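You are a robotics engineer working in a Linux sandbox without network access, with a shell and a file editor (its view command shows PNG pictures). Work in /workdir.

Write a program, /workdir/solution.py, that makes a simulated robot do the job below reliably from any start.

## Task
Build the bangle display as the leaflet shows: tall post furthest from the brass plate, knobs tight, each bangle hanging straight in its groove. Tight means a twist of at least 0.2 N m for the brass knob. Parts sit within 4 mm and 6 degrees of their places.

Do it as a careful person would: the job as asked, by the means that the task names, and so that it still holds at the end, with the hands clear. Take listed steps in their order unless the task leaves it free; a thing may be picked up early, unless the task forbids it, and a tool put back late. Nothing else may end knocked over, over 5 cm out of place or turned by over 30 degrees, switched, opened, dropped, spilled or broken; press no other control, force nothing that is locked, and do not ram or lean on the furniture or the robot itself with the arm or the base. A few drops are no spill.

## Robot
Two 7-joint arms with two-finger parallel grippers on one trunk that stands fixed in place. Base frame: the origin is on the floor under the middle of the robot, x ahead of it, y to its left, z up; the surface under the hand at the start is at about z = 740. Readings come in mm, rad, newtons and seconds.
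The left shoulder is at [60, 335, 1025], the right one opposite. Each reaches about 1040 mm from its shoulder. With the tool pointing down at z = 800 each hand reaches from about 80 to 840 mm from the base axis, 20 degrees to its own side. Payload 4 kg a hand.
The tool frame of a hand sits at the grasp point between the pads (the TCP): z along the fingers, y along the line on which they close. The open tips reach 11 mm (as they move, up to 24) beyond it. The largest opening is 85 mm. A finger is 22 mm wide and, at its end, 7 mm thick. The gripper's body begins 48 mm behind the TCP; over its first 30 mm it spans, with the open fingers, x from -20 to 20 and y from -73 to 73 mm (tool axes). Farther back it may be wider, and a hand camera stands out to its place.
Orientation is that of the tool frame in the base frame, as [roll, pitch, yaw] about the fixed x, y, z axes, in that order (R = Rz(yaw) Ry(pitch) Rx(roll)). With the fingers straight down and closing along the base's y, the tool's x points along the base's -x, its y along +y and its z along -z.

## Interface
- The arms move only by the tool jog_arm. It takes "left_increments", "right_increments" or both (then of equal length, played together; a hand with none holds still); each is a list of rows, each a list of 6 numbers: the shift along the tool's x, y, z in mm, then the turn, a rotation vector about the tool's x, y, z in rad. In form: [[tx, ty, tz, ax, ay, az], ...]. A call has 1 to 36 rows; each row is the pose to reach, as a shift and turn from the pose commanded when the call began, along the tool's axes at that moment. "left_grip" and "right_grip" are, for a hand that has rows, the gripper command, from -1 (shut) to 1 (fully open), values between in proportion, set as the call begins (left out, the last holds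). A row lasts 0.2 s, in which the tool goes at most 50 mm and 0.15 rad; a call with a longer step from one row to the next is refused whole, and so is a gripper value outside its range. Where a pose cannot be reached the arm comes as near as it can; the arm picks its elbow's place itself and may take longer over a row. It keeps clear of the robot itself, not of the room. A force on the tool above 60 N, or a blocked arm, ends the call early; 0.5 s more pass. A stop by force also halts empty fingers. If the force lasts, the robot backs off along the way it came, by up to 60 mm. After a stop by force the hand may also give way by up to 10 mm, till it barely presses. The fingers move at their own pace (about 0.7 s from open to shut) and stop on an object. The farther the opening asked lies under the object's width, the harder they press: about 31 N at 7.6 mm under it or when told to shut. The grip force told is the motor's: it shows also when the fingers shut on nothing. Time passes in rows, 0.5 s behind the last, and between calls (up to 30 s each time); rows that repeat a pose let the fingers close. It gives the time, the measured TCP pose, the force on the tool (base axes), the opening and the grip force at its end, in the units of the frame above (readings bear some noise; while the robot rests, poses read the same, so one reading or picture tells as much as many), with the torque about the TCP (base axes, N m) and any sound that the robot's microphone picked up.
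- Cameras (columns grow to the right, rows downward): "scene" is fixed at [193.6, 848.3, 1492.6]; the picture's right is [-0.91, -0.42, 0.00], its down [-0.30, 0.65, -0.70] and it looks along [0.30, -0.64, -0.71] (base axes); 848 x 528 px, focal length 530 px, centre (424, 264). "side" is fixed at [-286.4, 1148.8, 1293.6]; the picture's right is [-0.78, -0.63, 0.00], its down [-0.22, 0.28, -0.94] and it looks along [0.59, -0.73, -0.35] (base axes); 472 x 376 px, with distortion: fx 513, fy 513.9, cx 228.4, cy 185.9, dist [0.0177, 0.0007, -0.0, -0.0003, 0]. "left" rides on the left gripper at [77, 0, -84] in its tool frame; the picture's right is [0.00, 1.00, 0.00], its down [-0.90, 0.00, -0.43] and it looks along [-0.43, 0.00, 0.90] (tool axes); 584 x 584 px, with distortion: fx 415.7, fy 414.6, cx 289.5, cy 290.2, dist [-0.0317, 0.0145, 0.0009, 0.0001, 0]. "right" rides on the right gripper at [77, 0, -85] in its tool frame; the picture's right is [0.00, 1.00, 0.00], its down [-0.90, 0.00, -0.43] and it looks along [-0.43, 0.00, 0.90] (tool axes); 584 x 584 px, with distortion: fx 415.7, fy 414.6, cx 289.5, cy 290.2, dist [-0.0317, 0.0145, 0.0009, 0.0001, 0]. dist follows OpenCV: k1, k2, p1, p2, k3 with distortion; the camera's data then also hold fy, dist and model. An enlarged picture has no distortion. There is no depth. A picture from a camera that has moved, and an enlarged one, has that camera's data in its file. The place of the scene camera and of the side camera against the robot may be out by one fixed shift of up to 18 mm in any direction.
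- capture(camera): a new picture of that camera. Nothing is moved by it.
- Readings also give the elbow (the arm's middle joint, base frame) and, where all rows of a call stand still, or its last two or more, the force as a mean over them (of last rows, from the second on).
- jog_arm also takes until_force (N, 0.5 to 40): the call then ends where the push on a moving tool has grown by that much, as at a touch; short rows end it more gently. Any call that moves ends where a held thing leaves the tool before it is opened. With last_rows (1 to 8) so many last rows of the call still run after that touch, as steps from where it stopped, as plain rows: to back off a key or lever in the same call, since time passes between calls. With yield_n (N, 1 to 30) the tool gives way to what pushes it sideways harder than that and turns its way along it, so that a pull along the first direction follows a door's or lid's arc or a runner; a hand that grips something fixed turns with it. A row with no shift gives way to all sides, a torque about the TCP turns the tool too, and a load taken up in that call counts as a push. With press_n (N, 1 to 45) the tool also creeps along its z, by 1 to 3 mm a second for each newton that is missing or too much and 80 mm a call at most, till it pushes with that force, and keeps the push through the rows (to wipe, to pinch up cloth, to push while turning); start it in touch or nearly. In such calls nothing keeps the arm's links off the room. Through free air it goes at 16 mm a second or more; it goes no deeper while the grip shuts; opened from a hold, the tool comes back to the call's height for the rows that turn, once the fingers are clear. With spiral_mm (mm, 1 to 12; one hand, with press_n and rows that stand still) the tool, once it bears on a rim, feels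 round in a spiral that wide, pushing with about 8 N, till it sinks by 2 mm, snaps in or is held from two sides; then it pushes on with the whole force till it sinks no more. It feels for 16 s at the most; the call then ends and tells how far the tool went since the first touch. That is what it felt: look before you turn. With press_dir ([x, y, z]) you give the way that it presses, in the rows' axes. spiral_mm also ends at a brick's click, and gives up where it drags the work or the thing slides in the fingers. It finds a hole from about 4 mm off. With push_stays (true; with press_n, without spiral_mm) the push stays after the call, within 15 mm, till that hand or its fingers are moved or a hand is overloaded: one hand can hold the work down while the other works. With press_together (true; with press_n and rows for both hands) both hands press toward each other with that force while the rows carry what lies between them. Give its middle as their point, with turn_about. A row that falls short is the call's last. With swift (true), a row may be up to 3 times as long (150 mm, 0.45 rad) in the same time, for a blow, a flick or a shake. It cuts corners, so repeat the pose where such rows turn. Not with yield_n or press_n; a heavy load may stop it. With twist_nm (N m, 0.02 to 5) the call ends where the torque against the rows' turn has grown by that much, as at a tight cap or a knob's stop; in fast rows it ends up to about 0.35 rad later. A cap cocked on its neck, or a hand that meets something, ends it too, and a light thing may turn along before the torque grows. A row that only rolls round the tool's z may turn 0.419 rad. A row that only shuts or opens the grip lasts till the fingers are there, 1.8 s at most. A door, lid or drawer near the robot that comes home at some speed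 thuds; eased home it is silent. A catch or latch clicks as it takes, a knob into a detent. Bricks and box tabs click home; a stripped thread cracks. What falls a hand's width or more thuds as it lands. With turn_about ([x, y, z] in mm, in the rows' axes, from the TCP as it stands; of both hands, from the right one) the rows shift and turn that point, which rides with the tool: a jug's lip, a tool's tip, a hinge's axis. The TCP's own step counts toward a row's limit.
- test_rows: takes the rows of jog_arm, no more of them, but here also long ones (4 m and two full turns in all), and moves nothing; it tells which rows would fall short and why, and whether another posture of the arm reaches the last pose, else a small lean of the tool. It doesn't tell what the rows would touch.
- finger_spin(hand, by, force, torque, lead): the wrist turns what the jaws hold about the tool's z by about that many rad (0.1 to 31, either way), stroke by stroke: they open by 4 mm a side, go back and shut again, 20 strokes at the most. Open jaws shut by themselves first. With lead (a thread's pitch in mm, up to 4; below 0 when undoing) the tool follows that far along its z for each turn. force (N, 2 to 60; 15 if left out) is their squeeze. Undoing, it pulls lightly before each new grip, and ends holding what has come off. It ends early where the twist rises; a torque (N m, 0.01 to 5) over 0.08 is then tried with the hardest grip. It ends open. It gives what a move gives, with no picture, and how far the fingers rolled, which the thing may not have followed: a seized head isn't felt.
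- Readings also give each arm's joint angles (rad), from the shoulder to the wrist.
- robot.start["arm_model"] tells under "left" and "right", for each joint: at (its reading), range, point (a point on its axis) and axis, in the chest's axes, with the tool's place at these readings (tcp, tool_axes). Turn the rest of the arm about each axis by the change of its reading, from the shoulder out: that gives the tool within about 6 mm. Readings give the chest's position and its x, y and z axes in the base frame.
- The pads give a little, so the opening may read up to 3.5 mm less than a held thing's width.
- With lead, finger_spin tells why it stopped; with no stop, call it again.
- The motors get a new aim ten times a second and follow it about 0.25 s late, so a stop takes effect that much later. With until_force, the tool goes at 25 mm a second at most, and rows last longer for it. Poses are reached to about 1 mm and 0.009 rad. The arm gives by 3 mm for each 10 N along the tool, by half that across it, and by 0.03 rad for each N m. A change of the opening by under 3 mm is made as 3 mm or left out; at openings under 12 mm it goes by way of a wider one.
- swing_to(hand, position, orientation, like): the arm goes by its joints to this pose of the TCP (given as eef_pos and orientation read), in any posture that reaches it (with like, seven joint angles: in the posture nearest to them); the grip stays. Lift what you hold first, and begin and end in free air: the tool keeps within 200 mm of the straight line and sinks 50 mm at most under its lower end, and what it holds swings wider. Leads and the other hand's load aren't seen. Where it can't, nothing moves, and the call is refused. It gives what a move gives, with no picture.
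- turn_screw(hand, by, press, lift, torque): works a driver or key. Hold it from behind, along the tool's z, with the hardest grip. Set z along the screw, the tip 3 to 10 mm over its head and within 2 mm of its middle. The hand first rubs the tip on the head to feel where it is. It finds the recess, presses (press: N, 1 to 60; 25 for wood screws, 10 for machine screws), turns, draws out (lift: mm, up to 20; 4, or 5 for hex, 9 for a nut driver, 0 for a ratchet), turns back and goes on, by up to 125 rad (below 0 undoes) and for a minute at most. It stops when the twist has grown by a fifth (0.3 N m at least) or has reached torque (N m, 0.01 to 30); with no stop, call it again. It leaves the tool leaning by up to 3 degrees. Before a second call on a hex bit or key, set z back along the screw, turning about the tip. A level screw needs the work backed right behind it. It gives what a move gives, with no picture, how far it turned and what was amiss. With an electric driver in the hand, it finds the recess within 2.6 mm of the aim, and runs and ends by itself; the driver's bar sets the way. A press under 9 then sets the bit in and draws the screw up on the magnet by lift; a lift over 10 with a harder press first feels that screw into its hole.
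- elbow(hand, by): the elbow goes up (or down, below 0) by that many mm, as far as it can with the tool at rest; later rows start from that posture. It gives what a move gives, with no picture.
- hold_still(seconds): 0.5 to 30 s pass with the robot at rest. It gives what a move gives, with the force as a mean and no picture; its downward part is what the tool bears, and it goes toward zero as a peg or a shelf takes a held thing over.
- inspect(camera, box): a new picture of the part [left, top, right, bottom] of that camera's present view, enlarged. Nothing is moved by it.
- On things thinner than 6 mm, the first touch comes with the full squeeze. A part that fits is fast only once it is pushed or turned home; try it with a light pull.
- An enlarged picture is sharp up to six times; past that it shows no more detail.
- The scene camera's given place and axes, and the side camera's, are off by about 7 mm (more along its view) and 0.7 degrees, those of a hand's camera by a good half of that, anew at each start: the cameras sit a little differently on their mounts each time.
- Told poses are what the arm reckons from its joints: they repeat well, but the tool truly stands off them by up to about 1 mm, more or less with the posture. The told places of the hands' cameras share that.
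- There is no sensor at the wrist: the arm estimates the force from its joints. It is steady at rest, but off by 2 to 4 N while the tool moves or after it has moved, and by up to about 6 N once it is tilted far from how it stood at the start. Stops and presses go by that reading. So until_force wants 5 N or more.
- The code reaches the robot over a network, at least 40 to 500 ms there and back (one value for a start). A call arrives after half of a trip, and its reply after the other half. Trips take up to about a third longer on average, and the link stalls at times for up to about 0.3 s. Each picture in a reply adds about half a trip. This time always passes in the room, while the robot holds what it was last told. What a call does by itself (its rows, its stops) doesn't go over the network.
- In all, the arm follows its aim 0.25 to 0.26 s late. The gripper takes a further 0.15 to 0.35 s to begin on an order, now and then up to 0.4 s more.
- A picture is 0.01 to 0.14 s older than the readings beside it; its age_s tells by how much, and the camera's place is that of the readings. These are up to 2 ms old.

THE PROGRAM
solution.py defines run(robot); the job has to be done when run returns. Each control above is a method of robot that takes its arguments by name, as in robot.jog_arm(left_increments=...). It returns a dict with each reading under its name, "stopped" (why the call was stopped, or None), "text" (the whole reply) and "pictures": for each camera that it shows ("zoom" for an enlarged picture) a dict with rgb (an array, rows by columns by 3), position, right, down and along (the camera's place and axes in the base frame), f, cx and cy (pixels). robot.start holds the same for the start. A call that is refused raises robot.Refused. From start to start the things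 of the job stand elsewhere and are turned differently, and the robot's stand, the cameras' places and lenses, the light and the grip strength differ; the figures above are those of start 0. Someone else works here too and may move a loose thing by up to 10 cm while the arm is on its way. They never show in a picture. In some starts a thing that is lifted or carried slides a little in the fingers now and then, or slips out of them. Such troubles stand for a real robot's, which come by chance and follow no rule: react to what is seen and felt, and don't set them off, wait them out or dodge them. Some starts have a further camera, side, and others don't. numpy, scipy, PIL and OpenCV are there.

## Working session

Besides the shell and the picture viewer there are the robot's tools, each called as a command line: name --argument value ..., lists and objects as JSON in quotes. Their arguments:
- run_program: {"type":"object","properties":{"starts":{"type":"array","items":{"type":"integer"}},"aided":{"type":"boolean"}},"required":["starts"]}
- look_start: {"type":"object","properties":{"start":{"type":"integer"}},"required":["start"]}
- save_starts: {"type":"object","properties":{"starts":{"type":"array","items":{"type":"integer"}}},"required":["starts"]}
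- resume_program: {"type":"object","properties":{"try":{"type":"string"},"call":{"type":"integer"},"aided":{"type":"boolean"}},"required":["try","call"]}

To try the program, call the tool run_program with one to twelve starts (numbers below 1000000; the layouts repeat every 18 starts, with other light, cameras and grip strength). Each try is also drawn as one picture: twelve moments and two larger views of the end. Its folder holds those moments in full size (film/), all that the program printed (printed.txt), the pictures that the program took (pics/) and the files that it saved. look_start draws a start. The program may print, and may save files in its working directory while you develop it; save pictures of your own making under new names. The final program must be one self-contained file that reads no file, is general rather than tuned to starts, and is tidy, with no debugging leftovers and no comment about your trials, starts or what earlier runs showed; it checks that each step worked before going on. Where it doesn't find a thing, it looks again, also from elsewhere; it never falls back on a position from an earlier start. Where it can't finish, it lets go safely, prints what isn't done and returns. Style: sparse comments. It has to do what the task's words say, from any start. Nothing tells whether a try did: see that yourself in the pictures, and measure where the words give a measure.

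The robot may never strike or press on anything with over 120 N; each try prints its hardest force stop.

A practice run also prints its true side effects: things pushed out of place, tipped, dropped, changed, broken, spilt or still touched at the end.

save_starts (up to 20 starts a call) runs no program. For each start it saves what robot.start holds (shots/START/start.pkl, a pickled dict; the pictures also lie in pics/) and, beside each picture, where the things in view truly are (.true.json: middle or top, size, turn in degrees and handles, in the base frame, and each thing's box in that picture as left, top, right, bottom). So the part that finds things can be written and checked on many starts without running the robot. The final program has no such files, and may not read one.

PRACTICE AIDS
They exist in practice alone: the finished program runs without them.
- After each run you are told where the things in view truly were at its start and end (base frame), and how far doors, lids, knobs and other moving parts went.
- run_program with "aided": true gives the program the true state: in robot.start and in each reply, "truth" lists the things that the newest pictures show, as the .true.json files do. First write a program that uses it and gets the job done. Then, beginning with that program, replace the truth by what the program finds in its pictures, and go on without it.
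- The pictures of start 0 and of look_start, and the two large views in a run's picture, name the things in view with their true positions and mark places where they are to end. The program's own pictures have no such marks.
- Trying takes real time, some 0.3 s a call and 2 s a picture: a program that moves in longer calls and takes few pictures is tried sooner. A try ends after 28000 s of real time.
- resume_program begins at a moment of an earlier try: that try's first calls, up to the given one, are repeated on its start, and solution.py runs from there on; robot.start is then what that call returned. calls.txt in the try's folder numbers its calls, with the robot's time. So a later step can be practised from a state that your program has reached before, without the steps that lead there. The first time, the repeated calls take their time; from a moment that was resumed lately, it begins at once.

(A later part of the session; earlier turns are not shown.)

```bash
cd /workdir; cat src/c_arm.py
```

```text
# ---------------------------------------------------------------- the arm

class Trouble(Exception):
    """A step that did not work out."""


class Refusal(Trouble):
    """A call that the robot would not carry out."""


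def backed(tool, distance):
    return tool @ frame((0, 0, -distance))


def levelled(tool):
    """The pose without a slight sideways lean, so that both fingers are equally low."""
    lean, pads = np.arctan2(tool[2, 1], -tool[2, 2]), frame(15 * Z)
    return tool @ pads @ frame(axes=rot(X * lean)) @ inverse(pads) if abs(lean) < rad(20) else tool


def hand_balls(opening):
    tip = np.interp(opening, (29, 51, 85), (24, 21, 11))
    gap = opening / 2
    finger = np.vstack([balls(grid((-7, 0, 7), [gap + 4], [tip - 4]), 4), balls(grid((-5, 5), [gap + 6.5], tip - np.r_[13, 24, 35]), 7),
                        [(0, gap + 19, tip - 50, 14), (0, gap / 2 + 40, -50, 14), (0, 55, -72, 16)]])
    body = [(-12, 0, -56, 9), (12, 0, -56, 9), (0, 0, -72, 25), (0, 0, -105, 40), (0, 0, -150, 45), (0, 0, -200, 46),
            (0, 0, -250, 46), (0, 0, -300, 50), (84, 0, -104, 21), (56, 0, -112, 20), (-44, 0, -106, 22),
            (58, -25, -160, 27), (58, 25, -160, 27)]
    return np.vstack([finger, finger * (1, -1, 1, 1), body])


def posture(start, hand, angles):
    """The tool's pose and the joints' places at these joint angles."""
    model = start['arm_model'][hand]
    link = frame(start['chest position'], np.array(start['chest axes']).T)
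    places = []
    for point, axis, home, value in zip(np.array(model['point']), np.array(model['axis']), model['at'], angles):
        places.append(apply(link, point))
        turn = rot(unit(axis) * (value - home))
        link = link @ frame(point - turn @ point, turn)
    return link @ frame(model['tcp'], np.array(model['tool_axes']).T), places


class Arm:
    """The left arm. `aim` follows the commanded pose, since the rows of a move count from it."""

    def __init__(self, robot):
        self.robot = robot
        self.state = dict(robot.start)
        self.aim = self.pose
        self.mount = np.zeros(6)
        self.holding = None
        self.stalled = False
        tool, joints = posture(robot.start, 'left', np.zeros(7))
        self.shoulder = joints[1]
        self.links = np.linalg.norm(np.diff([joints[1], joints[3], joints[5], tool[:3, 3]], axis=0), axis=1)

    @property
    def pose(self):
        return frame(self.state['left_eef_pos'], Rotation.from_euler('xyz', self.state['left_orientation']).as_matrix())

    @property
    def opening(self):
        return self.state['left_opening']

    def call(self, control, **arguments):
        try:
            reply = getattr(self.robot, control)(**arguments)
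        except self.robot.Refused as refusal:
            raise Refusal(f'{control} was refused: {refusal}')
        self.state.update(reply)
        if reply.get('stopped'):
            self.aim = self.pose
        if self.holding and self.opening < self.holding - 5:
            self.holding = None
            raise Trouble('it slipped out of the fingers')
        return reply

    def elbow_for(self, tool, spare=10):
        """Where the elbow is at its highest for this pose, or None if the pose is out of reach."""
        upper, fore, hand = self.links
        wrist = apply(tool, (0, 0, -hand))
        span = np.linalg.norm(wrist - self.shoulder)
        if not 260 + spare < span < upper + fore - spare:
            return None
        out = (wrist - self.shoulder) / span
        along = (upper ** 2 - fore ** 2 + span ** 2) / (2 * span)
        elbow = self.shoulder + along * out + np.sqrt(upper ** 2 - along ** 2) * unit(Z - out[2] * out)
        return elbow if angle(wrist - elbow, tool[:3, 2]) < 116 - spare / 3 else None

    def ease(self, tool):
        """By how many degrees the wrist is from straight and the upper arm from upright, where the joints wind up."""
        elbow, wrist = self.elbow_for(tool), apply(tool, (0, 0, -self.links[2]))
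        forward = unit((wrist - self.shoulder) * (1, 1, 0))
        return min(angle(wrist - elbow, tool[:3, 2]), 110 - angle(elbow - self.shoulder, forward))

    def split(self, tool):
        """The wrist's roll, counted from its stop, the yaw that it gives, and the lean that is left."""
        _, _, z, w = Rotation.from_matrix(tool[:3, :3] @ DOWN).as_quat()
        bearing = heading(tool[:3, 3] - self.shoulder)
        roll = (np.degrees(2 * np.arctan2(z, w)) - bearing) % 360
        return roll, bearing + roll, rotvec(rot(-Z * rad(bearing + roll)) @ tool[:3, :3] @ DOWN)

    def reaches(self, *tools):
        for tool in tools:
            sideways = abs(90 - angle(tool[:3, 2], np.cross(Z, tool[:3, 3] - self.shoulder)))
            if self.elbow_for(tool) is None or abs(self.split(tool)[0] - 180) > 162 - 0.8 * sideways:
                return False
        return True

    def within_reach(self, tool):
        """The pose with the wrist leaned as far as is needed to bring it into reach."""
        axis = unit(np.cross(Z, tool[:3, 3] - self.shoulder))
        for lean in sorted(range(-45, 46, 3), key=abs):
            leaned = frame(tool[:3, 3], rot(axis * rad(lean)) @ tool[:3, :3])
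            if self.elbow_for(leaned, 20 if lean else 10) is not None:
                return leaned
        return tool

    def line(self, start, goal, pace, turn=0.13):
        """Poses on the straight way, eased at both ends; the wrist never rolls through its stop, nor gets out of reach."""
        (_, yaw, lean), (_, last_yaw, last_lean) = self.split(start), self.split(goal)
        count = np.ceil(max(apart(start, goal) / pace, (rad(abs(last_yaw - yaw)) + np.linalg.norm(last_lean - lean)) / turn, 1))
        shares = np.arange(1, count + 1) / count if count < 3 or pace < 10 else np.r_[np.arange(0.5, count), count] / count
        path = [frame(start[:3, 3] + t * (goal[:3, 3] - start[:3, 3]),
                      rot(Z * rad(yaw + t * (last_yaw - yaw))) @ rot(lean + t * (last_lean - lean)) @ DOWN) for t in shares]
        outs = np.array([backed(tool, self.links[2])[:3, 3] for tool in [start] + path]) - self.shoulder
        spans = np.linalg.norm(outs, axis=1)
        excess = np.maximum(spans - max(spans[0], spans[-1], self.links[:2].sum() - 11), 0)
        path = [shifted(tool, -by) for tool, by in zip(path, (unit(outs) * excess[:, None])[1:])]
        return path if max(map(apart, [start] + path, path)) < 49 else self.line(start, goal, 0.8 * pace, 0.8 * turn)

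    def move(self, *goals, pace=45.0, **options):
        """Straight moves from goal to goal; tells why they were stopped, if they were."""
        path = []
        for start, goal in zip((self.aim,) + goals, goals):
            path += self.line(start, goal, pace) + [goal] * (not options)
        while path:
            rows = []
            while path and len(rows) < 36 and (not rows or np.linalg.norm(rows[-1][3:]) < 2.6):
                last = path.pop(0)
                step = inverse(self.aim) @ last
                rows.append(np.r_[step[:3, 3], rotvec(step[:3, :3])].tolist())
            self.aim = last
            stopped = self.call('jog_arm', left_increments=rows, **options).get('stopped')
            if stopped:
                return stopped
        return None

    def travel(self, *goals, **options):
        """A move through free air, which has to arrive."""
        for _ in range(2):
            stopped = self.move(*goals, **options)
            if self.give_way() or stopped:
                raise Trouble(f'the arm was stopped: {stopped or "it touches something"}')
            off = inverse(self.aim) @ self.pose
            if np.linalg.norm(off[:3, 3]) < 2 and np.linalg.norm(rotvec(off[:3, :3])) < 0.015:
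                return
            self.aim, goals = self.pose, goals[-1:]
        if apart(self.pose, goals[-1]) > 8 or turned(self.pose, goals[-1]) > 8:
            self.stalled = True
            raise Trouble('the arm fell short of its goal')

    def give_way(self):
        """Backs away from whatever pushes on the hand; tells whether anything did."""
        for turn in range(4):
            push = np.array(self.state['left_contact_force'])
            if np.linalg.norm(push) < 11:
                break
            self.aim = self.pose
            self.move(shifted(self.aim, 4 * unit(push)))
        return turn > 0

    def align(self, goal, point=(0, 0, 0), within=0.5):
        """Brings a point that rides with the tool to where this pose would have it."""
        for _ in range(4):
            error = apply(goal, point) - apply(self.pose, point)
            if np.linalg.norm(error * (1, 1, 0.4)) < within:
                return
            self.move(shifted(self.aim, error))

    def feel(self, goal, pace=5.0, force=7):
        """A slow move that ends at a touch; tells whether there was one."""
        return bool(self.move(goal, pace=pace, until_force=force))

    def rest(self, rows=2, **options):
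        return self.call('jog_arm', left_increments=[[0.0] * 6] * rows, **options)

    def press(self, force, **options):
        self.rest(4, press_n=force, press_dir=(-self.aim[2, :3]).tolist(), **options)
        self.aim = self.pose

    def roll(self, by, sink=0.0):
        count = int(np.ceil(abs(by) / 0.41))
        rows = [[0, 0, sink * k / count, 0, 0, by * k / count] for k in range(1, count + 1)]
        self.aim = self.aim @ frame((0, 0, sink), rot(Z * by))
        return self.call('jog_arm', left_increments=rows).get('stopped')

    def grip(self, opening):
        self.holding = None
        self.rest(1, left_grip=opening / 42.5 - 1)

    def raise_elbow(self):
        best = self.elbow_for(self.pose)
        if best is not None and best[2] - self.state['left_elbow'][2] > 40:
            self.call('elbow', hand='left', by=float(best[2] - self.state['left_elbow'][2]))

    def swing(self, hand, angles):
        tool = posture(self.robot.start, hand, angles)[0]
        self.call('swing_to', hand=hand, position=tool[:3, 3].tolist(), like=[float(value) for value in angles],
                  orientation=Rotation.from_matrix(tool[:3, :3]).as_euler('xyz').tolist())

    def wound_up(self):
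        return self.stalled or max(abs(self.state['left_joint angles'][joint]) for joint in (0, 2, 4)) > 2.1

    def unwind(self, is_free):
        """Swings in stages to a posture with the elbow up and the forearm untwisted, if the tool's way is free."""
        self.stalled = False
        easy = [-rad(heading(self.pose[:3, 3] - self.shoulder)), 0.15, 0, 1.3, 0, 1.69, 0]
        way = np.linspace(self.state['left_joint angles'], easy, 13)
        if is_free([posture(self.robot.start, 'left', angles)[0] for angles in way]):
            with suppress(Refusal):
                for angles in way[3::3]:
                    self.swing('left', angles)
                    self.aim = self.pose

    def look(self):
        picture = self.call('capture', camera='left')['pictures']['left']
        return View(picture, self.pose, self.opening, self.mount)

    def zoom(self, view, points):
        """An enlarged picture round these points of the present view."""
        pixels = view.project(points)
        size = np.array(view.mask.shape[::-1])
        half = np.clip(np.ptp(pixels, axis=0).max() / 2 + 12, size.min() / 12, size.min() / 2)
        middle = np.clip((pixels.min(0) + pixels.max(0)) / 2, half, size - half)
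        box = np.r_[middle - half, middle + half].round().astype(int).tolist()
        return View(self.call('inspect', camera='left', box=box)['pictures']['zoom'], self.pose, self.opening, self.mount)

    def park_other(self):
        """Folds the right arm up, out of the way."""
        self.swing('right', [0.0, -0.6, 0.0, 1.2, 0.0, 1.5, self.state['right_joint angles'][6]])
```

```bash
cd /workdir; cat src/d_job.py
```

```text
# ---------------------------------------------------------------- getting about

HIGH_Z = TABLE_Z + 280
LOW_Z = TABLE_Z + 95
STEEPEST = 58.0
WIDE = 85.0
LEAFLET_X = 580.0
NOTHING = np.zeros((0, 4))


class Thing:
    """A part and where it is believed to be.

    slot: its place on the display, once it is there. stray: whether it lies otherwise than it was supplied.
    """

    def __init__(self, part, pose, stray=False):
        self.part, self.pose, self.stray, self.slot = part, pose, stray, None

    @property
    def middle(self):
        return apply(self.pose, self.part.centre)


def viewpoint(target, distance, yaw, lean):
    """The tool's pose at which the camera looks straight at a point."""
    tool = facing(yaw, lean)
    along = np.array([-np.sin(rad(CAMERA_PITCH)), 0, np.cos(rad(CAMERA_PITCH))])
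    return shifted(tool, np.asarray(target) - apply(tool, CAMERA_AT + distance * along))


def carried(pose, spheres):
    return np.c_[apply(pose, spheres[:, :3]), spheres[:, 3]]


class Workspace:
    """The things on the table, and the hand's ways among them."""

    def __init__(self, robot):
        self.arm = Arm(robot)
        self.plinth, self.shifty = frame(), False
        self.things = []
        self.load = self.grip = None
        self.balked = []

    @property
    def held(self):
        return self.grip.held

    def at(self, *slot):
        return next((thing for thing in self.things if thing.slot == slot), None)

    def loose(self, part):
        return [thing for thing in self.things if thing.part is part and not thing.slot and thing is not self.load]

    def missing(self, part):
        return part.count - sum(thing.part is part for thing in self.things)

    def floor(self):
        """The height that the hand keeps over whatever may stand about unknown."""
        if any(map(self.missing, POSTS.values())):
            return HIGH_Z
        tops = [carried(thing.pose, thing.part.balls)[:, 2].max() + 25 for thing in self.things if thing.slot and self.shifty]
        return max([LOW_Z] + tops)

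    def gaps(self, tools, skip=(), opening=None, load=None):
        """At each pose, the least gap from the hand and its load to other things, and their lowest point."""
        if load is None:
            load = carried(self.held, self.load.part.balls) if self.load else NOTHING
        mine = np.vstack([hand_balls(self.arm.opening if opening is None else opening), load])
        others = np.vstack([carried(thing.pose, thing.part.balls) for thing in self.things
                            if thing is not self.load and thing not in skip] + [carried(self.plinth, Plinth.balls)])
        rows = []
        for tool in tools:
            centres = apply(tool, mine[:, :3])
            rows.append(((cdist(centres, others[:, :3]) - mine[:, 3:] - others[:, 3]).min(), (centres[:, 2] - mine[:, 3]).min()))
        return np.array(rows).T

    def is_free(self, tools):
        gap, lowest = self.gaps(tools, opening=WIDE)
        return gap.min() > 25 and lowest.min() > max(self.floor(), TABLE_Z + 120)

    def route(self, goal, start=None):
        """The shortest way to a pose that keeps clear of things: straight, or out, up, across, down and in."""
        arm, floor = self.arm, self.floor()
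        start = arm.aim if start is None else start
        end_gaps, end_heights = self.gaps([start, goal])
        tightest = min(4, end_gaps.min() - 2)
        legs = {}

        def toll(a, b):
            key = a.tobytes() + b.tobytes()
            if key not in legs:
                path = arm.line(a, b, 14, 0.1)
                gap, lowest = self.gaps(path)
                near = cdist([tool[:2, 3] for tool in path], [start[:2, 3], goal[:2, 3]]) < 20
                under = np.where(near, np.minimum(end_heights, floor), floor).min(1) - lowest
                legs[key] = np.inf
                if gap.min() > tightest and under.max() < 5:
                    legs[key] = ((np.maximum(25 - gap, 0) ** 2 + np.maximum(under + 15, 0) ** 2 * ~near.any(1)).sum()
                                 + 5000 * sum(not arm.reaches(tool) for tool in path[::-3]))
            return legs[key]

        def outward(tool):
            away = unit((tool[:3, 3] - self.plinth[:3, 3]) * (1, 1, 0))
            return [tool] + [shifted(tool, away * by) for by in (30, 70)]

        low, high = sorted((start[2, 3], goal[2, 3]))
        routes = [[start, goal]]
        for z in np.r_[low, np.arange(high, max(high + 1, HIGH_Z + 260), 20)]:
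            ups, downs = ([(end, arm.within_reach(at_height(end, z))) for end in outward(tool)] for tool in (start, goal))
            routes += [[start, *up, goal] for up in ups] + [[start, *down[::-1], goal] for down in downs]
            routes += [[start, *up, *down[::-1], goal] for up in ups for down in downs]
        routes = [[(a, b) for a, b in zip(stops, stops[1:]) if abs(a - b).max() > 0.01] for stops in routes]
        best, least = None, np.inf
        for length, index in sorted((sum(apart(a, b) + 30 for a, b in route), index) for index, route in enumerate(routes)):
            cost = length
            for a, b in routes[index]:
                if cost < least:
                    cost += toll(a, b)
            if cost < least:
                best, least = [b for _, b in routes[index]] or [goal], cost
        if best:
            return best
        out = backed(start, 70)
        if start is arm.aim and arm.reaches(out) and self.gaps(arm.line(start, out, 7))[0].min() > tightest - 3:
            return [out] + self.route(goal, out)
        raise Trouble('there is no clear way for the hand')

    def go(self, goal, opening=None):
        arm = self.arm
        if arm.wound_up():
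            self.rise(HIGH_Z + 120)
            arm.unwind(self.is_free)
        if opening and opening < arm.opening - 3:
            arm.grip(opening)
        arm.travel(*self.route(goal))
        arm.raise_elbow()
        if opening and opening > arm.opening + 3:
            arm.grip(opening)

    def rise(self, height=HIGH_Z + 50):
        arm = self.arm
        if arm.pose[2, 3] < height - 5:
            arm.travel(*self.route(arm.within_reach(at_height(arm.pose, height))))

    def overlook(self, target, distance, yaw, lean):
        """A picture of a place from the pose nearest to the one asked for that is free and in easy reach."""
        for turn, tilt, farther in sorted(grid((0, -20, 20, -45, 45, -90, 90), range(-30, 31, 10), range(-60, 241, 30)),
                                          key=lambda c: abs(c) @ (0.5, 1, 0.3) - 0.01 * c[2]):
            tool = viewpoint(target, distance + farther, yaw + turn, lean + tilt)
            if self.arm.reaches(tool) and self.arm.ease(tool) > 18 and self.is_free([tool]):
                self.go(tool, None if self.load else WIDE)
                return self.arm.look()
        raise Trouble('the place cannot be looked at')

    def hand_for(self, thing, pose, grip, wish, ways=(), skip=()):
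        """Of the tool poses that have a part at this pose, the one that has room and is turned least from `wish`, with its cost.

        `ways` are further shifts from it, in the base frame, at which the hand has to fit as well.
        """
        arm = self.arm
        ground = carried(pose, thing.part.balls)
        ground = (ground[:, 2] - ground[:, 3]).min()
        least, best = np.inf, None
        for tool in (pose @ like @ inverse(grip.held) for like in thing.part.likes):
            if angle(tool[:3, 2], -Z) > STEEPEST or backed(tool, 300)[0, 3] > max(LEAFLET_X, tool[0, 3] + 130):
                continue
            cost = turned(wish, tool) + sum(200 * ramp(turned(tool, other), 80, 0) for other in self.balked if apart(tool, other) < 30)
            tools = [tool, backed(tool, grip.overlap + 6)] + [shifted(tool, by) for by in ways]
            if cost < least and arm.reaches(*tools):
                column = [shifted(tools[-1], Z * up) for up in range(20, 160, 20)]
                gaps, lowest = self.gaps(tools + column, (thing, *skip), grip.opening, NOTHING)
                gap = gaps[:len(tools)].min()
                cost += 15 * max(10 - gap, 0) + 3 * np.clip(20 - gaps.min(), 0, 30) + 3 * max(30 - min(map(arm.ease, tools)), 0)
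                if gap > -3 and lowest[0] > ground - 3 and cost < least:
                    least, best = cost, tool
        return least, best


# ---------------------------------------------------------------- keeping track of things

class Lookout(Workspace):
    """Finds the parts, and finds them again when they have been moved or dropped."""

    def __init__(self, robot):
        super().__init__(robot)
        self.whereabouts, self.astray, self.losses = {}, [], Counter()

    def places(self, first):
        """Where to look for a loose part: where it is expected, then round that, then all over the table."""
        table = grid((380, 600), (520, 280, 40, -200), [TABLE_Z])
        return [np.r_[first[:2], TABLE_Z]] + sorted(table, key=lambda place: np.linalg.norm(place[:2] - first[:2]))

    def without(self, view, things=()):
        """The picture without what these things and the hand's load cover."""
        for thing in things:
            view = view.without(thing.pose, thing.part.hulls, 3 if thing.slot else 6)
        return view.without(view.tool @ self.held, self.load.part.hulls) if self.load else view

    def without_display(self, view, but=()):
        return self.without(view, [thing for thing in self.things if thing.slot and thing not in but])

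    def find_plinth(self, place, reach):
        view = self.overlook(place, 500, heading(place - self.arm.shoulder) + 35, -5)
        return view, search([view], Plinth.marks, Plinth.rests, place, reach, 5, 1)[0]

    def survey(self):
        """Finds the plinth and its plate, learns how the camera sits on the hand, and finds the parts beside it."""
        arm = self.arm
        arm.travel(at_height(arm.pose, max(arm.pose[2, 3], HIGH_Z + 50)))
        for y in (150, -50, 350):
            view, found = self.find_plinth(np.array([480, y, TABLE_Z]), 300)
            if found.quality > 0.85:
                break
        else:
            raise Trouble('the plinth is not in sight')
        middle = found.pose[:3, 3]
        views = [view] + [self.overlook(middle, 370, yaw, lean) for yaw, lean in ((30, -10), (190, 15), (100, 0))]
        plinth = fit_edges([view], Plinth(), found.pose, (6, 6, 6, 0.1, 0.1, 3)).pose
        mount, fit = calibrate(views, at_height(upright(plinth), middle[2]))
        if fit.quality < 0.55:
            raise Trouble('the pictures of the plinth do not agree')
        arm.mount = mount
        for view in views:
            view.remount(mount)
        self.plinth = self.face_plate(views, fit.pose)
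        self.find_supply(views)

    def face_plate(self, views, plinth):
        """Turns the plinth's frame so that the brass plate is at -y."""
        sides = [plinth @ turn for turn in turns(Z, (0, 180))]
        for _ in range(2):
            for side in sides:
                if max(plate_shows(view, side) for view in views) > 0.1:
                    return side
            sides.sort(key=lambda side: -side[0, 1])
            views = [self.overlook(apply(side, (0, -PLINTH[1] / 2, -15)), 380, heading(side[:3, 1]), -15) for side in sides]
        raise Trouble('the brass plate is not in sight')

    def find_supply(self, views):
        """The tall post is looked for first, since it could pass for the short one."""
        posts = [POSTS[tier] for tier in TIERS[::-1]]
        for place in self.places(self.plinth[:3, 3] + (-40, 240, 0)):
            views = views[-4:] + [self.overlook(place + 60 * Z, 430, yaw, 10) for yaw in (80, 150)]
            for post in posts:
                self.note(views, post, place)
            if not any(map(self.missing, posts)):
                break
        else:
            raise Trouble('a post is not in sight')
        rack = np.mean([self.loose(post)[0].middle for post in posts], axis=0)
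        for part in (BAR, KNOB):
            self.whereabouts[part] = rack
            for view in views[-2:]:
                if self.missing(part):
                    self.note([view], part, rack)
        self.whereabouts.update({ring: self.plinth[:3, 3] + (-30, -300, 0) for ring in RINGS.values()})

    def note(self, views, part, around):
        """Enters the parts of one kind that the pictures show round a place as they are supplied, but none that may be upset."""
        seen = [self.without_display(view) for view in views]
        if isinstance(part, Post):
            others = [thing for post in POSTS.values() if post is not part for thing in self.loose(post)]
            seen = [self.without(view, others).without(self.plinth, Plinth.hulls) for view in seen]
        guesses = search(seen, part.marks, part.rests, around, 260, part.cell)
        fits = sorted((part.spot(seen, guess.pose) for guess in guesses if guess.quality > part.plain), key=lambda fit: -fit.quality)
        known, kept = self.loose(part), []
        found = [Thing(part, fit.pose) for fit in fits if fit.quality > part.sure]
        room = len(known) + self.missing(part) * (self.losses[part] < 2)
        for thing in [thing for thing in known if thing.stray] + found + known:
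            if len(kept) < room and all(np.linalg.norm(thing.middle - k.middle) > 22 for k in kept):
                kept.append(thing)
        self.things = [thing for thing in self.things if thing not in known] + kept

    def without_known(self, view):
        return self.without(view, [thing for thing in self.things if thing is not self.load]).without(self.plinth, Plinth.rim, 2)

    def hunt(self, views, part, around):
        """Enters a missing part however it lies; the likeliest places in the pictures are looked at closely."""
        seen = [self.without_known(view) for view in views]
        fits = [(guess.quality, part.fit_stray(seen, guess.pose)) for guess in part.seek(seen, around, 220) if guess.quality > part.faint]
        tried = []
        for _, fit in sorted(fits, key=lambda pair: -pair[0] * pair[1].quality):
            middle = apply(fit.pose, part.centre)
            fresh = len(tried) < 3 and all(np.linalg.norm(middle - other) > 22 for other in tried)
            if self.missing(part) and fresh and fit.quality > 0.7 * part.likely:
                tried.append(middle)
                fit = self.study(part, fit.pose)
                if fit.quality > part.likely:
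                    self.things.append(Thing(part, fit.pose, stray=True))

    def study(self, part, guess):
        """Fits a part to enlarged pictures from three sides, or more if it is hidden from some."""
        middle, views = apply(guess, part.centre), []
        size = np.linalg.norm(np.vstack(part.hulls) - part.centre, axis=1).max()
        for roll in (60, 180, 300, 240, 120):
            if sum(view.sees(view.project(middle)) for view in views) < 3:
                view = self.overlook(middle, 230 + size, heading(middle - self.arm.shoulder) + roll, 5)
                views.append(self.without_known(self.arm.zoom(view, middle + circle(60 + size, 0))))
        return part.examine(views, guess)

    def scan_box(self, place):
        """Enters the bangles that stand in their box, from a picture that has it in its middle."""
        for _ in range(2):
            view = self.overlook(place, 380, 180, 30)
            for ring in RINGS.values():
                self.note([view], ring, place)
            boxed = [thing.middle for ring in RINGS.values() for thing in self.loose(ring) if not thing.stray]
            if not boxed or np.linalg.norm((np.median(boxed, axis=0) - place)[:2]) < 110:
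                return
            place = np.r_[np.median(boxed, axis=0)[:2], TABLE_Z]

    def rummage(self, part, place):
        """Looks for a missing part round a place, and brings its neighbours up to date."""
        place, missing = np.r_[place[:2], TABLE_Z], self.missing(part)
        self.rise()
        if isinstance(part, Ring):
            self.scan_box(place)
            if self.missing(part) < missing:
                return
        posts = [POSTS[tier] for tier in TIERS[::-1]]
        views = [self.overlook(place + 30 * Z, 400, yaw, 5) for yaw in [300] * any(map(self.missing, posts)) + [200, 90]]
        for kind in posts + [BAR, KNOB]:
            if kind is part or any(np.linalg.norm((thing.middle - place)[:2]) < 220 and not thing.stray for thing in self.loose(kind)):
                self.note(views, kind, place)
        for kind in posts + [part] * (part not in posts):
            if self.missing(kind):
                self.hunt(views, kind, place)

    def find(self, part):
        """The loose parts of this kind; they are looked for if none is known."""
        for place in [] if self.loose(part) else self.places(self.whereabouts[part]):
            self.rummage(part, place)
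            if self.loose(part):
                break
        if not self.loose(part):
            raise Trouble(f'no {part.kind} is in sight')
        return self.loose(part)

    def lose(self, thing, touched=True):
        """Strikes a thing from the list; it will be looked for where it was last. If it was touched, that counts twice."""
        self.things.remove(thing)
        self.whereabouts[thing.part] = thing.middle
        self.astray.append(thing.part)
        self.losses[thing.part] += 1 + touched

    def relocate(self):
        """Finds the plinth anew, and takes what stands on it to have gone along."""
        self.shifty = True
        self.rise()
        view, found = self.find_plinth(self.plinth[:3, 3], 130)
        views = [view, self.overlook(found.pose[:3, 3], 450, 170, 10)]
        fit = fit_edges(views, Plinth(), found.pose, (4, 4, 0.3, 0.01, 0.01, 2))
        self.shifty = False
        if fit.quality > 0.5:
            plinth = min((fit.pose @ turn for turn in turns(Z, (0, 180))), key=lambda pose: turned(pose, self.plinth))
            if apart(plinth, self.plinth) > 2 or turned(plinth, self.plinth) > 1:
                for thing in self.things:
                    if thing.slot:
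                        thing.pose = plinth @ inverse(self.plinth) @ thing.pose
                self.plinth = plinth
```

```bash
cd /workdir; sed -n 1,250p src/e_job.py
```

```text
# ---------------------------------------------------------------- taking and letting go

class Handler(Lookout):
    """Takes parts however they lie, and brings them into a grip in which they can be fitted."""

    def __init__(self, robot):
        super().__init__(robot)
        self.tray = []

    def threaded(self, thing, pose):
        """Whether a bangle at this pose is round one of the bars."""
        places = [apply(inverse(bar.pose), pose[:3, 3]) for bar in self.things if bar.part is BAR and bar.slot]
        return isinstance(thing.part, Ring) and any(abs(x) < BAR_END and np.hypot(y, z) < 25 for x, y, z in places)

    def lift_for(self, thing):
        return Z * (10 if self.threaded(thing, thing.pose) else 40 if thing.stray else thing.part.lift)

    def grips_for(self, thing, wish, regrips=np.inf):
        """The cost, the grip and the tool's pose of the best way to take a thing."""
        options = []
        for rank, grip in enumerate(thing.part.grips if thing.stray else thing.part.grips[:1]):
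            if grip.regrips <= regrips:
                cost, tool = self.hand_for(thing, thing.pose, grip, wish, [self.lift_for(thing)])
                options.append((cost + 150 * bool(rank) + 300 * grip.regrips + 4 * rank, grip, tool))
        return min(options, key=lambda option: option[0])

    def aim_at(self, thing, wish):
        _, grip, tool = self.grips_for(thing, wish)
        if tool is None:
            self.lose(thing)
            raise Trouble(f'the hand has no room at the {thing.part.kind}')
        return grip, levelled(tool)

    def pick(self, thing, wish):
        arm, part = self.arm, thing.part
        grip, tool = self.aim_at(thing, wish)
        for _ in range(3):
            try:
                self.go(arm.within_reach(backed(tool, grip.standoff)), grip.opening)
            except Trouble:
                self.balked.append(tool)
                raise
            if thing.stray:
                return self.take(thing, grip, tool)
            fit = part.locate(arm.look(), thing.pose)
            if fit.quality < part.seen:
                break
            moved, thing.pose, before = apart(fit.pose, thing.pose), fit.pose, tool
            grip, tool = self.aim_at(thing, before)
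            if moved < 7 and turned(tool, before) < 25:
                return self.take(thing, grip, tool)
        self.lose(thing, touched=False)
        raise Trouble(f'the {part.kind} is not where it was')

    def take(self, thing, grip, tool):
        arm, kind = self.arm, thing.part.kind
        near = backed(tool, grip.overlap + (20 if thing.stray else 6))
        arm.travel(near)
        arm.align(near, within=0.8)
        if arm.feel(tool):
            if apart(arm.pose, tool) > grip.spare:
                self.balked.append(tool)
                self.lose(thing)
                arm.travel(near)
                raise Trouble(f'the fingers met something at the {kind}')
            arm.move(backed(arm.aim, 1.5))
        arm.grip(0)
        if abs(arm.opening - grip.width) > 3:
            self.lose(thing)
            arm.grip(grip.opening)
            arm.travel(near)
            raise Trouble(f'the fingers missed the {kind}')
        if thing.part is BAR:
            self.tray.append(np.r_[thing.middle[:2], TABLE_Z + TRAY_TOP])
        lift = self.lift_for(thing)
        arm.holding, self.load, self.losses[thing.part] = arm.opening, thing, 0
        self.grip = grip._replace(held=shifted(grip.held, apply(inverse(arm.pose), tool[:3, 3]) * (1, 0, 1)),
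                                  regrips=max(grip.regrips, int(thing.part is KNOB and thing.pose[2, 2] < 0.99)))
        arm.travel(shifted(arm.aim, lift), pace=20)

    def fetch(self, part, wish):
        """Has a part of this kind in the hand, in a grip in which it can be fitted; one that lies astray goes first."""
        def effort(thing):
            return self.grips_for(thing, wish)[0] + apart(thing.pose, self.plinth) - 1000 * thing.stray

        for _ in range(5):
            if self.load and (self.load.part is not part or self.grip.regrips):
                self.put_down()
            if not self.load:
                self.pick(min(self.find(part), key=effort), wish)
            if not self.grip.regrips:
                return self.load
        raise Trouble(f'the {part.kind} cannot be brought into a good grip')

    def put_down(self):
        """Lays the load on the plinth or on the bars' tray, so that it can be taken in a better grip."""
        thing, part = self.load, self.load.part
        spots = list(apply(self.plinth, grid((-90, 90), (-35, 35), [0]))) + self.tray[:2]
        least, best = np.inf, None
        for rank, (lay, rest) in enumerate(part.lays):
            for spot in (flat(spot, yaw) for spot in spots for yaw in range(0, 360, 20)):
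                cost, tool = self.hand_for(thing, spot @ lay, self.grip, facing(180), [50 * Z])
                cost += 200 * rank
                if cost < least and self.gaps([shifted(tool, 8 * Z)])[0][0] > 3:
                    lying = Thing(part, spot @ rest, stray=True)
                    cost += min(self.grips_for(lying, facing(180), max(self.grip.regrips - 1, 0))[0], 2000)
                    if cost < least:
                        least, best = cost, tool
        if best is None:
            raise Trouble(f'there is no room to put the {part.kind} down')
        self.balked.append(best)
        self.go(shifted(best, 40 * Z))
        self.arm.feel(shifted(best, -15 * Z), force=6)
        self.release()
        self.stand_off(self.grip)
        self.recover()

    def release(self):
        """Opens the hand; what was in it will have to be looked for."""
        thing, self.load = self.load, None
        thing.pose = self.arm.pose @ self.held
        self.lose(thing)
        self.arm.grip(self.grip.opening)

    def recover(self):
        if self.load and not self.arm.holding:
            self.release()
        while self.astray:
            part = self.astray.pop(0)
            self.rummage(part, self.whereabouts[part])

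    def measure_load(self, view, doubt=1.0):
        """Sees how the part really sits in the fingers, where it may have slid down or swung."""
        part = self.load.part
        fit = part.in_hand(view, view.tool @ self.held, doubt)
        if fit.quality < 0.72:
            other = best_of(part.in_hand(view, shifted(view.tool @ turn @ self.held, -Z * drop), max(doubt, 1.0))
                            for turn in turns(Y, part.swings) for drop in part.slides)
            fit = other if other.quality > fit.quality + 0.1 else fit
        if fit.quality < 0.35:
            raise Trouble(f'the {part.kind} cannot be made out in the hand')
        self.grip = self.grip._replace(held=inverse(view.tool) @ fit.pose)
        return fit.pose

    def room_for(self, pose, wish, ways, skip=()):
        """A pose of the tool that has the load at this pose."""
        tool = self.hand_for(self.load, pose, self.grip, wish, ways, skip)[1]
        if tool is None:
            raise Trouble('the hand has no room there')
        return tool

    def tool_for(self, pose, like):
        """The tool's pose that has the load at this pose, turned as little as may be from `like`."""
        return min((pose @ turn @ inverse(self.held) for turn in self.load.part.likes), key=lambda tool: turned(tool, like))

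    def let_go(self, pose, *slot):
        self.arm.grip(self.grip.opening)
        self.load.pose, self.load.slot, self.load = pose, slot, None

    def stand_off(self, grip):
        arm = self.arm
        clear, off = backed(arm.aim, grip.overlap + 6), backed(arm.aim, grip.standoff)
        arm.travel(*([off] if arm.reaches(off) else [clear, arm.within_reach(off)]), pace=25)

    def insert(self, tool, depth):
        """Lowers the load from over its seat until it is home."""
        arm, start = self.arm, self.arm.aim
        above = shifted(tool, Z * (depth + 3))
        if not arm.feel(above):
            arm.align(above, self.held[:3, 3], within=0.35)
            for feeling in ({}, {'spiral_mm': 4}, {'spiral_mm': 6}):
                if feeling:
                    arm.press(10, **feeling)
                if arm.pose[2, 3] > tool[2, 3] + 1.5:
                    arm.feel(shifted(arm.aim, Z * (tool[2, 3] - 4 - arm.pose[2, 3])), force=6)
                if arm.pose[2, 3] < tool[2, 3] + 3.5:
                    return arm.press(8)
        arm.travel(at_height(arm.aim, start[2, 3]), pace=10)
        raise Trouble(f'the {self.load.part.kind} does not go home')


# ---------------------------------------------------------------- the display

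GATE = BAR_END + 28
STROKE = 270.0
TRIES = 8
ENDS = {1: 'right', -1: 'left'}

Step = namedtuple('Step', 'name slot action arguments')


class Job(Handler):
    def __init__(self, robot):
        super().__init__(robot)
        self.done = set()

    def seated(self, thing, view):
        """Whether a picture shows a part at its place on the display."""
        fit = thing.part.fit([self.without(view)], thing.pose, thing.part.play)
        if fit.quality < thing.part.seen or apart(fit.pose, thing.pose) > thing.part.tolerance or turned(fit.pose, thing.pose) > 5:
            return False
        thing.pose = thing.pose if isinstance(thing.part, Ring) else fit.pose
        return True

    def verify(self, thing):
        """Makes sure that a part is at its place; if it isn't, it counts as loose again, unless it bears the next part."""
        ahead, lean = heading(self.plinth[:3, 1]), 25 if isinstance(thing.part, Ring) else 10
        if self.seated(thing, self.arm.look()) or self.seated(thing, self.overlook(thing.middle, 220, ahead + 180, lean)):
            return
        self.relocate()
        if self.seated(thing, self.overlook(thing.middle, 220, ahead + 100, lean)):
            return
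        tier, stage = thing.slot[:2]
        if not self.at(tier, {'post': 'bar', 'bar': 'knob'}.get(stage)):
            self.lose(thing)
        raise Trouble(f'the {thing.part.kind} is not at its place')

    def sight(self, thing, view, doubt):
        """Takes a fresh sighting of a part of the display; a poor one calls its step into doubt."""
        below = [other for other in self.things if other.middle[2] < thing.middle[2] - 40]
        fit = thing.part.fit([self.without_display(view, [thing] + below)], thing.pose, doubt)
        if fit.quality < 0.4 or apart(fit.pose, thing.pose) > 8:
            self.done.discard(thing.slot)
            raise Trouble(f'the {thing.part.kind} is not where it was')
        thing.pose = fit.pose
        return fit.pose

    def sight_bar(self, tier, view):
        return self.sight(self.at(tier, 'bar'), view, (2.5, 2.5, 0.5, 0.1, 0.4, 1.5))

    def set_post(self, tier):
        arm = self.arm
        if not self.at(tier, 'post'):
            self.fetch(POSTS[tier], facing(90))
            mouth = frame((0, tier.side * SOCKET_Y, 0))
            tool = self.room_for(shifted(self.plinth @ mouth, -Z * SOCKET_DEPTH), facing(90), [60 * Z])
            self.go(shifted(tool, Z * (SOCKET_DEPTH + 35) - 22 * unit(tool[:3, 0] * (1, 1, 0))))
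            view = arm.look()
            pose = self.measure_load(view, 1.5)
            fit = fit_edges([self.without_display(view)], Plinth(), self.plinth, (3, 3, 0.3, 0.01, 0.01, 1))
            if fit.quality < 0.4 or apart(fit.pose, self.plinth) > 8:
                self.relocate()
                raise Trouble('the plinth is not where it was')
            self.plinth, socket = fit.pose, fit.pose @ mouth
            close = arm.zoom(view, np.vstack([apply(socket, square(SOCKET_WIDTH + 6, 0)), apply(pose, block(26, 26, -2, 25))]))
            self.measure_load(close, 0.6)
            fit = fit_edges([self.without_display(close)], Socket(), socket, (1, 1, 0.05, 0.01, 0.01, 0.1))
            seat = shifted(fit.pose if fit.quality > 0.5 else socket, -Z * SOCKET_DEPTH)
            tool = self.tool_for(seat, tool)
            arm.travel(shifted(tool, Z * (SOCKET_DEPTH + 25)), pace=20)
```

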